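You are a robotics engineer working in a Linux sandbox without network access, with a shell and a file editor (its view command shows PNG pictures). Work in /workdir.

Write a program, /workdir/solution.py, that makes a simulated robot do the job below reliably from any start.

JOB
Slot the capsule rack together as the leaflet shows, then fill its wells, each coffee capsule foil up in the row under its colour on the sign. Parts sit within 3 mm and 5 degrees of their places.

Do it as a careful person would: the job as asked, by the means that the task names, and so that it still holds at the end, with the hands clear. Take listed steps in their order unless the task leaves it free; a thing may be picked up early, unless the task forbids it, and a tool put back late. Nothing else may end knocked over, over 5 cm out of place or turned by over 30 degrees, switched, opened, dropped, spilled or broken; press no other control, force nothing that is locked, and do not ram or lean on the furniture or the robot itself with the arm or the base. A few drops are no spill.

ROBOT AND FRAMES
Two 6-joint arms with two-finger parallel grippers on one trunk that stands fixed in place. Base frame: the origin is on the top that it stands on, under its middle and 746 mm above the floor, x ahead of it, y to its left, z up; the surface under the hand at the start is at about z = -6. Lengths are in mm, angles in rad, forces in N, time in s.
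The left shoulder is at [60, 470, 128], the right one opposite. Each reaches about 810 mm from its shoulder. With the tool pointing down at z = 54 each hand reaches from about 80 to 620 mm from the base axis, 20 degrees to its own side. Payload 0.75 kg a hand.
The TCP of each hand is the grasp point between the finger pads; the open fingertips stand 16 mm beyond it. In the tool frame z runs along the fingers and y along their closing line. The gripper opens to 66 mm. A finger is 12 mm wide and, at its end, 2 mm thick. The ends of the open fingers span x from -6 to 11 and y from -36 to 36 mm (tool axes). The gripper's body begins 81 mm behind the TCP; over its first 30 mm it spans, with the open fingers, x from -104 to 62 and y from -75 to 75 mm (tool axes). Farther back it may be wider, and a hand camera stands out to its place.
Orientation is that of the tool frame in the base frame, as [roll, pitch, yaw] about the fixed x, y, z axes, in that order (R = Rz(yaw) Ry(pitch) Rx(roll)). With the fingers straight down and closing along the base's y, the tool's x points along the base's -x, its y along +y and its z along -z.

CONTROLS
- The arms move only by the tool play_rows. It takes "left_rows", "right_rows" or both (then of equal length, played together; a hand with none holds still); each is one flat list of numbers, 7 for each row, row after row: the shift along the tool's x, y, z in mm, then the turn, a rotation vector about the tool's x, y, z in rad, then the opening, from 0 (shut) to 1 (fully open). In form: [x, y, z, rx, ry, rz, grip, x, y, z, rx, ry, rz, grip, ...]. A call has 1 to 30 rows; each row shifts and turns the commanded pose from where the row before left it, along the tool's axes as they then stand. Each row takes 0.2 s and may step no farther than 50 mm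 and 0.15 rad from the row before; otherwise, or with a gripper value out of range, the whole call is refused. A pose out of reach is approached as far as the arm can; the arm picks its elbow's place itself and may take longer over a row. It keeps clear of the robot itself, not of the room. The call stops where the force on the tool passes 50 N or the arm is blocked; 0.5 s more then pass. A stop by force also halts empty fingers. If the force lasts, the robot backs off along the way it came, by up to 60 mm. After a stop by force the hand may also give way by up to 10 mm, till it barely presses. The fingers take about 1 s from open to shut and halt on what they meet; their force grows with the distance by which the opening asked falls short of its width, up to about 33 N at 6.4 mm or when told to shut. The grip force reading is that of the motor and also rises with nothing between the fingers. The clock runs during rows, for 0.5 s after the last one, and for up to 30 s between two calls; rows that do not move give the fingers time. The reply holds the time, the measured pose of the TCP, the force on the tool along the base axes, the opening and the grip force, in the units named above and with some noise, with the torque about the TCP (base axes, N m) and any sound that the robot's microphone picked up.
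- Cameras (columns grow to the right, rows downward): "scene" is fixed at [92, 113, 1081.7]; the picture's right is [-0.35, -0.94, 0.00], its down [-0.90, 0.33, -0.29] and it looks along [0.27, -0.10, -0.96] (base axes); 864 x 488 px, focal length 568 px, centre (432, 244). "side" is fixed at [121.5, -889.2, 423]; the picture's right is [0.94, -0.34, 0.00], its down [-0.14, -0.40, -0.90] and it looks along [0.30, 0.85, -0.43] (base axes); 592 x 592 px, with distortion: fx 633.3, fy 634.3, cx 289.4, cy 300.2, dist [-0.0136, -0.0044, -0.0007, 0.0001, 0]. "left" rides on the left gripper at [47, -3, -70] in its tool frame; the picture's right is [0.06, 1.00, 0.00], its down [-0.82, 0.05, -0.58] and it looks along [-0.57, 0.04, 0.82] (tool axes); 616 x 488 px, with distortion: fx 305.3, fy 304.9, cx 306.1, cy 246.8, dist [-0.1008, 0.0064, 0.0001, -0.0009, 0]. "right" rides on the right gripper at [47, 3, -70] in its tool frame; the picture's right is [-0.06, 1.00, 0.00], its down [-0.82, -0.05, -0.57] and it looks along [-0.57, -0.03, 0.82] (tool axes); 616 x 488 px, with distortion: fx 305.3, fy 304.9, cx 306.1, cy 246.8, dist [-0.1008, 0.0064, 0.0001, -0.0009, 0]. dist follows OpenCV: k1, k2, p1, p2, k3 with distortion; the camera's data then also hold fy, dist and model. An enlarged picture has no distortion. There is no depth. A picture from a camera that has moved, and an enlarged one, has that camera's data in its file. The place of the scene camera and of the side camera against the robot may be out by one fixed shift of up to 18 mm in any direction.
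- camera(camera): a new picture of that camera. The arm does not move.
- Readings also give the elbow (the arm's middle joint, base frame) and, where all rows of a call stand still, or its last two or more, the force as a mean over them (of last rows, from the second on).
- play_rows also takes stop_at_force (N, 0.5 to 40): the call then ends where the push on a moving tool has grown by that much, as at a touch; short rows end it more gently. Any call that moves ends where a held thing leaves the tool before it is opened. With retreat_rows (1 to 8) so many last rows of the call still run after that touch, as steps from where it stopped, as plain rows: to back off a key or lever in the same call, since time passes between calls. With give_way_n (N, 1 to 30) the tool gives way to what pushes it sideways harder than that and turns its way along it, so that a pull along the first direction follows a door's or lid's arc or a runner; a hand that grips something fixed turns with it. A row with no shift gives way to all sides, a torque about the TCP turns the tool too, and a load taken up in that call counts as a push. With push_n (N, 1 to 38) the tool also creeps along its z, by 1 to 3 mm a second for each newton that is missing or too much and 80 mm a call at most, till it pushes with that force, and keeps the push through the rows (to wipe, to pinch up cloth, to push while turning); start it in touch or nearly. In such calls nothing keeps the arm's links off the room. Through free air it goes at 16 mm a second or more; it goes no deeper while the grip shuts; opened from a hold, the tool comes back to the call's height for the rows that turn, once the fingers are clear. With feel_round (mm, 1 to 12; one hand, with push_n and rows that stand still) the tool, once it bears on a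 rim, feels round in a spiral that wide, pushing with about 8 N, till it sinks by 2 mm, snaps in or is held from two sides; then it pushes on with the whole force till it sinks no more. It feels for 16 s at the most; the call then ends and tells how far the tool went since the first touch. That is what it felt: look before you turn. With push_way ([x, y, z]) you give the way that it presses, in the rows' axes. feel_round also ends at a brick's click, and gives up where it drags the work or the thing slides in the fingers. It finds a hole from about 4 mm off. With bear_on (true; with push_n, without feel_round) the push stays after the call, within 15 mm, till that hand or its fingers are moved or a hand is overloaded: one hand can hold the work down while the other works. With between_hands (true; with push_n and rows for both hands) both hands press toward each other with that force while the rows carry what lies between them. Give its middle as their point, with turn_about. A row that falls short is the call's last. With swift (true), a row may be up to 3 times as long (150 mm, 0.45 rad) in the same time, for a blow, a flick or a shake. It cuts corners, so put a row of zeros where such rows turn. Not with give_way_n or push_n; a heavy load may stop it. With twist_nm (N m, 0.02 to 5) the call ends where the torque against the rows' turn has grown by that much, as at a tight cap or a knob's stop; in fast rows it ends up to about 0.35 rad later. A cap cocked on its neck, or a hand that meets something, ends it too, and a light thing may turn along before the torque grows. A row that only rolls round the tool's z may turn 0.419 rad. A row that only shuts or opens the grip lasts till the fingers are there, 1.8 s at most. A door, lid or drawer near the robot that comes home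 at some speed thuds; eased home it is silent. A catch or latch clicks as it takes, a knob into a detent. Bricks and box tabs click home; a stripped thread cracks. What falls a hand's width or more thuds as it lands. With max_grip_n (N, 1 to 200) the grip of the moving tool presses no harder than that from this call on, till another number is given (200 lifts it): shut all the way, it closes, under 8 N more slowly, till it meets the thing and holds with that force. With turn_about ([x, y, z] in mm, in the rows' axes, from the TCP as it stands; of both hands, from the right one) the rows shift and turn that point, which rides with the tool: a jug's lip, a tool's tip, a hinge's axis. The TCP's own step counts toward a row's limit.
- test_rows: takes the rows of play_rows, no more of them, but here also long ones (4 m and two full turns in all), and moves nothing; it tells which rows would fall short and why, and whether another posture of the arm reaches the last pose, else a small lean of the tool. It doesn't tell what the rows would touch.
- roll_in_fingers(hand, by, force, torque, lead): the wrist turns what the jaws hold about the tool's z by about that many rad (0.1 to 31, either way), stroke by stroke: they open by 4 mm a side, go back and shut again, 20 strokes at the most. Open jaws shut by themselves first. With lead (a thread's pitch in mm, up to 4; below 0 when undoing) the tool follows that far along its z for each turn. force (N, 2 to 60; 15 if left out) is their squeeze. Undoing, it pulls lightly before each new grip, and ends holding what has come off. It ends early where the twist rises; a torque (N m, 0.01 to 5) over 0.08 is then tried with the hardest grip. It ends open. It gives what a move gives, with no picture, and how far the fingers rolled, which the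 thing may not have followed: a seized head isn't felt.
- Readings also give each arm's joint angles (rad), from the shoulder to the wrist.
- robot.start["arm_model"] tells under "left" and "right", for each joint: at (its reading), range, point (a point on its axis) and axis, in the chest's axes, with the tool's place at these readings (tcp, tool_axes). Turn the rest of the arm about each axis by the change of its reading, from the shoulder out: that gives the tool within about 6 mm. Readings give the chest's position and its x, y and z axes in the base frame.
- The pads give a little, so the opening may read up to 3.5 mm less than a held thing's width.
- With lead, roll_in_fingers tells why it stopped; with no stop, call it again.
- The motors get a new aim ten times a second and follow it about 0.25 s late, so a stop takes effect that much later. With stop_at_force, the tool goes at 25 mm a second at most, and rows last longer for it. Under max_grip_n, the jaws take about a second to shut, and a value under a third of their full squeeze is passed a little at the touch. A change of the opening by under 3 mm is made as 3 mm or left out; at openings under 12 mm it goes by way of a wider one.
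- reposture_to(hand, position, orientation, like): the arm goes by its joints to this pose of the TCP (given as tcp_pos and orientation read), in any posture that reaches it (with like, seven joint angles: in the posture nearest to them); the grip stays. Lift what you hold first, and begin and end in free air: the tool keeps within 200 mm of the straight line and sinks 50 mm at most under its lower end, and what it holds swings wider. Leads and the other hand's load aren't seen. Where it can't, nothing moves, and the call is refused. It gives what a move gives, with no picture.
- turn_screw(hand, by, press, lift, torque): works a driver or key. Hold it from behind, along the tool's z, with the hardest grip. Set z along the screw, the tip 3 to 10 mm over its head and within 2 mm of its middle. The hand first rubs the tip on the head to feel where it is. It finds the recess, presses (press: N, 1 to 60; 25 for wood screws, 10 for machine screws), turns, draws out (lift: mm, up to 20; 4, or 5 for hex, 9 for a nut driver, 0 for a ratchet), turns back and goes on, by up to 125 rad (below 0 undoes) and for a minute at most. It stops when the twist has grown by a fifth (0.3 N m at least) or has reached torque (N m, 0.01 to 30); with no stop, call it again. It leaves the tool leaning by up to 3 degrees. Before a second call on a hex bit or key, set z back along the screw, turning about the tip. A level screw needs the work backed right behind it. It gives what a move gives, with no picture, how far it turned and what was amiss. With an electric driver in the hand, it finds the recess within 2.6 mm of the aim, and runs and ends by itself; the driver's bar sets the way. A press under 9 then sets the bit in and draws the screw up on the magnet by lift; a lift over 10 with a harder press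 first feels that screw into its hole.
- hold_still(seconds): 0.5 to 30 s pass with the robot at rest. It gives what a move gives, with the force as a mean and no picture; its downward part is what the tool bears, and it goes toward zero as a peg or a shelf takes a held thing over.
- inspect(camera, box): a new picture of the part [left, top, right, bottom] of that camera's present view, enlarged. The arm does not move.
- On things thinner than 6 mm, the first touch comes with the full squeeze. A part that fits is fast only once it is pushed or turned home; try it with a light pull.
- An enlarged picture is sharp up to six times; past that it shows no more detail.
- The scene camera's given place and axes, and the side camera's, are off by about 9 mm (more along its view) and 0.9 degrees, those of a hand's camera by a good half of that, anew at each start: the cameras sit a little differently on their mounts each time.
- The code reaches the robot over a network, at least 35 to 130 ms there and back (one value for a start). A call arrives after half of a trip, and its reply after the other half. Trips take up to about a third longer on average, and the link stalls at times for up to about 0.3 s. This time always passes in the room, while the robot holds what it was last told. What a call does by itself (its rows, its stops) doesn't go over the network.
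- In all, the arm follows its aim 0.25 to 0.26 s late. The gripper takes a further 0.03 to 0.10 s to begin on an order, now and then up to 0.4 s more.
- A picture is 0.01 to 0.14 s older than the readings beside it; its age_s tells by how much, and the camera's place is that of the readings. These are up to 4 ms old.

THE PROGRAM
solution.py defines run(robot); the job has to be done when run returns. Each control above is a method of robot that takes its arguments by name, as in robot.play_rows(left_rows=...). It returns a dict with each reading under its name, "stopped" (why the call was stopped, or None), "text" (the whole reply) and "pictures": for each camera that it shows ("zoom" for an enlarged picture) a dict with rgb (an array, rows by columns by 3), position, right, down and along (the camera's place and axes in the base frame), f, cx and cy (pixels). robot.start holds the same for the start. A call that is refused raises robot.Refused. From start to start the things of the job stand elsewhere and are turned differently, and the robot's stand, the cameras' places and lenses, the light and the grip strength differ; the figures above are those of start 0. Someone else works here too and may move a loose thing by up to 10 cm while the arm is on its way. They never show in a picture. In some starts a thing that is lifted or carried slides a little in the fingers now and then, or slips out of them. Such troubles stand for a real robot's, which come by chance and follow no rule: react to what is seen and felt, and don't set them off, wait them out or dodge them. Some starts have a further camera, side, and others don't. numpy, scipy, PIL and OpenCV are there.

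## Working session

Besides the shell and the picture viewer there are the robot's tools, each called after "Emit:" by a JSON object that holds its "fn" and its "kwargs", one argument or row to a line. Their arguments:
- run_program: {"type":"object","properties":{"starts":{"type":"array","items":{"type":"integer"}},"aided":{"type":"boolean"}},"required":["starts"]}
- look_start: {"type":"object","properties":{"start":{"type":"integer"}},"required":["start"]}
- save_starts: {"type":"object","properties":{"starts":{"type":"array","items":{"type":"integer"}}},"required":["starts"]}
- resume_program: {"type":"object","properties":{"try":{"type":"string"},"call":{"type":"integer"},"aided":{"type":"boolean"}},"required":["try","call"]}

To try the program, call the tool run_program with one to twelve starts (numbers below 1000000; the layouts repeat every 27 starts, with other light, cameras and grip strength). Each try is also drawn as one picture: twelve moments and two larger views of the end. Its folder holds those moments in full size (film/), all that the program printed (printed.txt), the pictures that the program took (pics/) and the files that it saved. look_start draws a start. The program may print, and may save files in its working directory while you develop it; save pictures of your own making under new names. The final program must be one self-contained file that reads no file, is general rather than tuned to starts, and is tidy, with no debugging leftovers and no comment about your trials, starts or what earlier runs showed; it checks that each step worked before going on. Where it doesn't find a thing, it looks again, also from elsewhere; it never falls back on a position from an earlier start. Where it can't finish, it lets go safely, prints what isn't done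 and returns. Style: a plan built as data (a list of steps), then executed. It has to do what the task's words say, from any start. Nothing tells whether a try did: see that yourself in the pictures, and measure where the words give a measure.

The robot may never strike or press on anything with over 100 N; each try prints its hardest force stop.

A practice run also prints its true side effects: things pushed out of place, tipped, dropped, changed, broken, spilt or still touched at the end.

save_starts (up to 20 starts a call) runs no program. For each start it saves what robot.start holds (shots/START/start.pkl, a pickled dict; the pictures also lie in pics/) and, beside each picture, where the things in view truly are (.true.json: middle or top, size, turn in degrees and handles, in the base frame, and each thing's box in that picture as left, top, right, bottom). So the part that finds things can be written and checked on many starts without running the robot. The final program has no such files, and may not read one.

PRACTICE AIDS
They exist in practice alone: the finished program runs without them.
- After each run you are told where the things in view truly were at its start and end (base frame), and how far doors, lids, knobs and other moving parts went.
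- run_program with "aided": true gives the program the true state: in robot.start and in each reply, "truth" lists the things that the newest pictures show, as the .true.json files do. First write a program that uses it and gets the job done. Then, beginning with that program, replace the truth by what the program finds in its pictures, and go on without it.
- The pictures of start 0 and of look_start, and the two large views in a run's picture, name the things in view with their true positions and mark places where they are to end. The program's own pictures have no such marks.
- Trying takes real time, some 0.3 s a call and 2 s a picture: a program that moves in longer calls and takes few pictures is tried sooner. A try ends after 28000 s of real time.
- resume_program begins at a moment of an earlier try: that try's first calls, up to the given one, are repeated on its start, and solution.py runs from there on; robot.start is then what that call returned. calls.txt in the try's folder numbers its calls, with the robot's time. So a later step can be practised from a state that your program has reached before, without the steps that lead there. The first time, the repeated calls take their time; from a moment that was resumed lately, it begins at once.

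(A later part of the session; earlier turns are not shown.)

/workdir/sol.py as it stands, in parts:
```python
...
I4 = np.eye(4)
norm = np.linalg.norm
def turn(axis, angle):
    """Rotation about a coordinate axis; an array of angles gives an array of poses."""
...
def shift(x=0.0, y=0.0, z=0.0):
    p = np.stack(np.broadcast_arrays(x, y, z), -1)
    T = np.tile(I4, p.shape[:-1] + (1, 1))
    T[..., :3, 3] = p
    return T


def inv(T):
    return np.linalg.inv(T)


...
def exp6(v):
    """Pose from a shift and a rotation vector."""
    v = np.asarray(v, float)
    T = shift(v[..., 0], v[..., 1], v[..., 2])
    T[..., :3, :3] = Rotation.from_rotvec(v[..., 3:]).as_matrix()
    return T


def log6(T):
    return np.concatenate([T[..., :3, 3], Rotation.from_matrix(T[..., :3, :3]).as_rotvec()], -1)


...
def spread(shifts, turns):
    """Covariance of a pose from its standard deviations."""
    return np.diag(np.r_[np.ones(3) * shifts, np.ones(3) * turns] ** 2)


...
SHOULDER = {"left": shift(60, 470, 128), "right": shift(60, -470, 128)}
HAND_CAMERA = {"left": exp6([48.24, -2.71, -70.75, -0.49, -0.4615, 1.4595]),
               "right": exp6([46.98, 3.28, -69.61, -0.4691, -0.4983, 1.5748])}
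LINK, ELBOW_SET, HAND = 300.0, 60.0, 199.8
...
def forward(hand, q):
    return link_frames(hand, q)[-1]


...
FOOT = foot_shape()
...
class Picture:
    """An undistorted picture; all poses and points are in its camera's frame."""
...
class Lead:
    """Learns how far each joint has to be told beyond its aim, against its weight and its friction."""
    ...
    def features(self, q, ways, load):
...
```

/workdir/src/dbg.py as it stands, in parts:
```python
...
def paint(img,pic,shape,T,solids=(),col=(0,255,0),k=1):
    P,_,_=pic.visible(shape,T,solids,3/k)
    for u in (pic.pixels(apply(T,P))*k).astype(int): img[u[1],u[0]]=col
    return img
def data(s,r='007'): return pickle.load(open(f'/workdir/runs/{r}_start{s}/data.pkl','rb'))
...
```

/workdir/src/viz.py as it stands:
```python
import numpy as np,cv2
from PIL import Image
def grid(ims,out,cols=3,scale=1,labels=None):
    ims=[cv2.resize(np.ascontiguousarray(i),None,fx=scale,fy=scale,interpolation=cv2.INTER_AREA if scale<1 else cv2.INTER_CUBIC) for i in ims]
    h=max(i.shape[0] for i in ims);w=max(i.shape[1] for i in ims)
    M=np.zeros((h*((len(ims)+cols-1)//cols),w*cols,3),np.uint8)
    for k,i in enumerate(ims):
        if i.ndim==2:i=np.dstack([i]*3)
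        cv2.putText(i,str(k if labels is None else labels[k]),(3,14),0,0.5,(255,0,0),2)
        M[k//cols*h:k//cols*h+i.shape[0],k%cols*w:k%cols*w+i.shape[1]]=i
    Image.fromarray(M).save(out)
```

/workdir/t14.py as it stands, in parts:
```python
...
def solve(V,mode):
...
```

```bash
cd /workdir && cat > t15.py <<'E'
import sys;sys.path.insert(0,'/workdir/src')
from dbg import *
from scipy.optimize import least_squares
np.set_printoptions(precision=1,formatter={'float':lambda x:'%.1f'%x})
O=pickle.load(open('v/fits.pkl','rb'))
names=[f'link{j}{c}' for j in range(1,6) for c in ('x','y','z','rx','ry','rz')]+[f'{n}{j}' for n in ('flex','gain','sin','cos','lash','lead','slead','sin2','cos2') for j in range(6)]+['focal']
def fk2(h,q,e):
    steps=(I4,I4,shift(60,0,300),shift(z=300),I4,I4);T=SHOULDER[h]
    for j,a in enumerate((Z,Y,Y,Z,Y,Z)): T=T@steps[j]@(exp6(e[6*j-6:6*j]/U) if j else I4)@turn(a,q[:,j])
    return T@shift(z=HAND)
sets=[]
for s,V in O.items():
  for h in SHOULDER:
    q,T,L,g,ld=[np.array([f(o) for o in V if o['h']==h]) for f in (lambda o:o['q'],lambda o:o['T'],lambda o:np.linalg.cholesky(np.linalg.inv(np.linalg.inv(o['H'])+spread(.1,.0005))).T,lambda o:Lead(h).features(o['q'],np.zeros(6),(0,np.zeros(3)))[:,1],lambda o:o['qc']-o['q'])]
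    def res(x,e=np.zeros(len(names))):
        f=e[30:-1].reshape(-1,6)/1e3
        qq=q+x[6:12]/1e3+g*f[0]+q*f[1]+np.sin(q)*f[2]+np.cos(q)*f[3]+np.tanh(g/.03)*f[4]+ld*f[5]*10+np.tanh(ld/.002)*f[6]+np.sin(2*q)*f[7]+np.cos(2*q)*f[8]
        M=inv(fk2(h,qq,e)@HAND_CAMERA[h]@exp6(x[12:]/U))@V[0]['F']@exp6(x[:6]/U);M[:,2,3]*=1+e[-1]/1e3
        return np.r_[np.einsum('nij,nj->ni',L,log6(inv(T)@M)).ravel(),x/np.r_[[10]*6,[50]*6,[6]*3,[10]*3]]
    r=least_squares(res,np.zeros(18));x=r.x
    Je=np.array([(res(x,.1*e)-r.fun)/.1 for e in np.eye(len(names))]).T
    sets.append((r.fun,r.jac,Je));print(s,h,'%.2f'%r.fun.std(),x[:6],x[6:12],x[12:])
sel=[]
def ev(c):
    out=[];P=[]
    for f,J,Je in sets:
        A=np.c_[J,Je[:,c]];d=np.linalg.solve(A.T@A+np.diag([0]*18+[1/15**2]*len(c)),-A.T@f);out.append((f+A@d).std());P.append(d[-1])
    return np.mean(out),np.array(P)
for it in range(6):
    R=sorted((ev(sel+[i])[0],i) for i in range(len(names)) if i not in sel);sel.append(R[0][1])
    print([(names[i],round(float(v),3)) for v,i in R[:4]],ev(sel)[1])
E
python t15.py
```

```text
3 left 1.79 [1.2 -6.6 -1.8 -7.3 -0.5 2.8] [11.3 4.0 -0.3 -23.8 40.9 -25.0] [2.1 -0.1 -0.1 6.2 1.3 -0.7]
3 right 1.01 [0.7 -0.4 -1.7 -5.3 0.3 -0.1] [3.5 2.0 4.5 -10.3 -12.5 -52.6] [5.5 -1.4 -7.7 0.6 2.8 -1.5]
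6 left 0.75 [0.4 1.5 -2.1 -3.9 2.5 -1.0] [13.6 -1.5 9.5 -30.5 -11.9 47.1] [2.5 -0.2 3.9 8.9 -10.3 -5.4]
6 right 0.91 [-1.4 2.6 0.6 0.8 0.1 0.8] [6.7 0.1 -2.2 -2.2 -26.5 -14.8] [0.7 -3.9 0.6 1.6 -5.0 -4.3]
9 left 1.61 [-0.9 1.7 0.7 1.3 -2.2 0.9] [-15.6 3.7 -8.8 29.9 -12.2 -35.5] [-2.2 0.1 13.9 0.7 3.9 1.4]
9 right 0.83 [-0.2 1.0 -0.3 1.9 0.6 0.9] [-8.6 -1.0 -0.2 13.9 7.2 12.0] [-3.4 1.8 -3.9 -0.9 1.1 1.9]
12 left 1.26 [-2.4 1.8 -3.9 -2.9 -3.7 0.4] [-12.2 10.2 0.6 13.8 -33.1 81.5] [4.6 -1.1 -3.7 2.4 -0.4 3.0]
12 right 1.32 [-2.0 -4.5 -5.5 4.3 -1.1 0.8] [-28.9 6.5 -0.6 85.9 -3.4 -52.8] [2.4 -0.4 -8.7 4.7 -0.6 -3.4]
29 left 1.07 [-1.2 4.6 4.6 4.9 -5.0 -2.0] [-9.3 -6.9 -2.9 28.9 -19.0 30.9] [1.2 -3.6 9.5 2.2 0.2 1.4]
29 right 1.71 [-2.2 -5.0 3.2 13.1 -3.5 -2.6] [-20.4 -11.2 -2.8 51.1 48.6 3.2] [2.4 0.8 -1.6 -1.2 -1.0 -0.9]
35 left 2.03 [-2.4 1.9 0.2 -1.3 -3.3 -1.4] [0.2 0.9 -1.7 21.3 7.9 5.7] [0.2 1.3 5.5 -7.9 2.8 2.2]
35 right 0.85 [-2.2 -5.1 0.9 5.8 -0.9 -3.2] [-9.1 -3.8 -2.4 38.0 24.0 16.4] [-1.6 -1.4 13.5 1.0 4.6 4.3]
16 left 2.83 [12.2 -2.4 1.2 -0.7 2.2 -4.5] [12.8 1.9 -3.8 -41.7 -57.9 30.9] [-4.2 1.3 -5.4 -4.6 -3.1 -0.0]
16 right 1.00 [-0.9 -0.2 1.5 -1.0 -2.7 -0.6] [2.9 -3.1 0.2 -7.8 3.0 28.1] [-3.4 -0.8 1.3 3.7 2.2 3.4]
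[('link4rx', 1.309), ('link2z', 1.31), ('link2x', 1.311), ('cos20', 1.312)] [2.7 0.1 -0.1 0.1 -0.6 -0.6 0.3 0.6 -0.0 -3.2 -0.6 -0.7 2.4 -0.2]
[('link3rx', 1.253), ('link3y', 1.258), ('link1y', 1.258), ('link2y', 1.258)] [-1.1 0.7 -0.2 0.4 -3.4 1.2 -2.3 2.4 -1.2 1.2 -1.0 -2.1 -2.5 0.3]
[('gain0', 1.214), ('cos0', 1.214), ('cos20', 1.219), ('gain1', 1.22)] [-0.3 -1.0 -0.1 -0.2 3.0 -0.6 -0.5 0.0 0.1 -5.0 3.1 0.2 4.3 -0.1]
[('cos1', 1.179), ('cos21', 1.18), ('sin4', 1.181), ('cos24', 1.182)] [5.2 0.7 0.9 0.9 10.7 2.0 5.9 2.1 1.7 2.3 -0.7 3.2 -4.6 1.6]
[('link3y', 1.148), ('link1y', 1.148), ('link2y', 1.148), ('sin4', 1.153)] [0.4 0.1 -0.2 0.4 -1.1 -0.6 -0.4 1.7 -0.7 -2.2 1.1 -0.8 1.0 0.7]
[('sin4', 1.124), ('cos24', 1.124), ('link4x', 1.128), ('lead1', 1.129)] [5.5 -0.1 4.1 -0.8 -2.3 -1.5 3.1 0.8 1.1 1.0 31.0 0.3 13.3 -0.3]
```

```bash
cd /workdir && cat > t16.py <<'E'
import sys;sys.path.insert(0,'/workdir/src')
from dbg import *
from scipy.optimize import least_squares
np.set_printoptions(precision=1,formatter={'float':lambda x:'%.1f'%x})
O=pickle.load(open('v/fits.pkl','rb'));ims=[]
for s,h in ((29,'right'),(35,'left'),(12,'right')):
    V=[o for o in O[s] if o['h']==h];D=[d for d in data(s)[0] if d['tag']=='foot' and d['cam']==h]
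    q,T,L=[np.array([f(o) for o in V]) for f in (lambda o:o['q'],lambda o:o['T'],lambda o:np.linalg.cholesky(np.linalg.inv(np.linalg.inv(o['H'])+spread(.1,.0005))).T)]
    M=lambda x:inv(forward(h,q+x[6:12]/1e3)@HAND_CAMERA[h]@exp6(x[12:]/U))@V[0]['F']@exp6(x[:6]/U*k)
    res=lambda x:np.r_[np.einsum('nij,nj->ni',L,log6(inv(T)@M(x))).ravel(),x/np.r_[[10]*6,[50]*6,[6]*3,[10]*3]]
    for k in (0,1):
        r=least_squares(res,np.zeros(18),loss='soft_l1');print(s,h,k,r.cost,r.x)
    E=log6(inv(T)@M(r.x))*U;c=norm(r.fun[:-18].reshape(-1,6),axis=1);print(c)
    i=c.argmax();print(E[i]);ims.append(paint(cv2.resize(D[i]['p']['rgb'],None,fx=1.5,fy=1.5),Picture(None,D[i]['p']),FOOT,M(r.x)[i],k=1.5))
grid(ims[:2],'v/a.png',2)
E
python t16.py
```

```text
29 right 0 255.11634129828948 [0.0 0.0 0.0 0.0 0.0 0.0 -28.5 -8.0 -1.6 51.7 45.5 -0.7 2.9 0.0 -0.5 -1.4 -3.0 -2.6]
29 right 1 66.63962875767983 [-1.8 -4.8 2.7 13.9 -4.3 -2.1 -20.8 -10.1 -3.0 50.3 48.6 2.2 2.3 0.8 -1.8 -1.4 -0.8 -0.8]
[9.0 2.7 3.5 3.5 3.6 2.5 3.0 4.0 1.5 7.2 8.3 5.5 2.3 2.2]
[-0.8 -0.6 0.4 0.1 3.9 1.1]
35 left 0 112.1642397760569 [0.0 0.0 0.0 0.0 0.0 0.0 -5.7 3.3 -5.0 21.1 9.5 0.0 0.2 0.7 5.4 -9.3 2.8 1.9]
35 left 1 60.078645058641925 [-2.1 1.2 -0.1 -1.9 -2.8 -1.0 -0.7 1.7 -1.6 20.9 8.0 4.5 0.4 1.4 5.1 -8.1 2.6 2.0]
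[2.1 2.0 3.4 2.7 1.9 4.7 2.1 1.7 19.1 1.4 1.8 3.6 2.4 2.8]
[3.6 2.2 -3.0 11.4 1.8 1.0]
12 right 0 125.64438569299111 [0.0 0.0 0.0 0.0 0.0 0.0 -29.7 -2.1 5.5 86.4 -0.2 -52.7 2.9 1.3 -12.8 3.5 -1.2 -3.2]
12 right 1 50.38174818199651 [-2.1 -3.9 -5.0 4.7 -0.7 0.9 -29.3 5.5 0.2 86.0 -3.2 -54.2 2.5 -0.2 -9.0 5.0 -1.0 -3.0]
[1.8 2.3 2.5 2.9 2.2 4.1 4.3 2.5 2.3 2.7 8.6 3.7 2.4 2.6]
[1.0 0.9 0.6 4.2 -0.5 -4.6]
```

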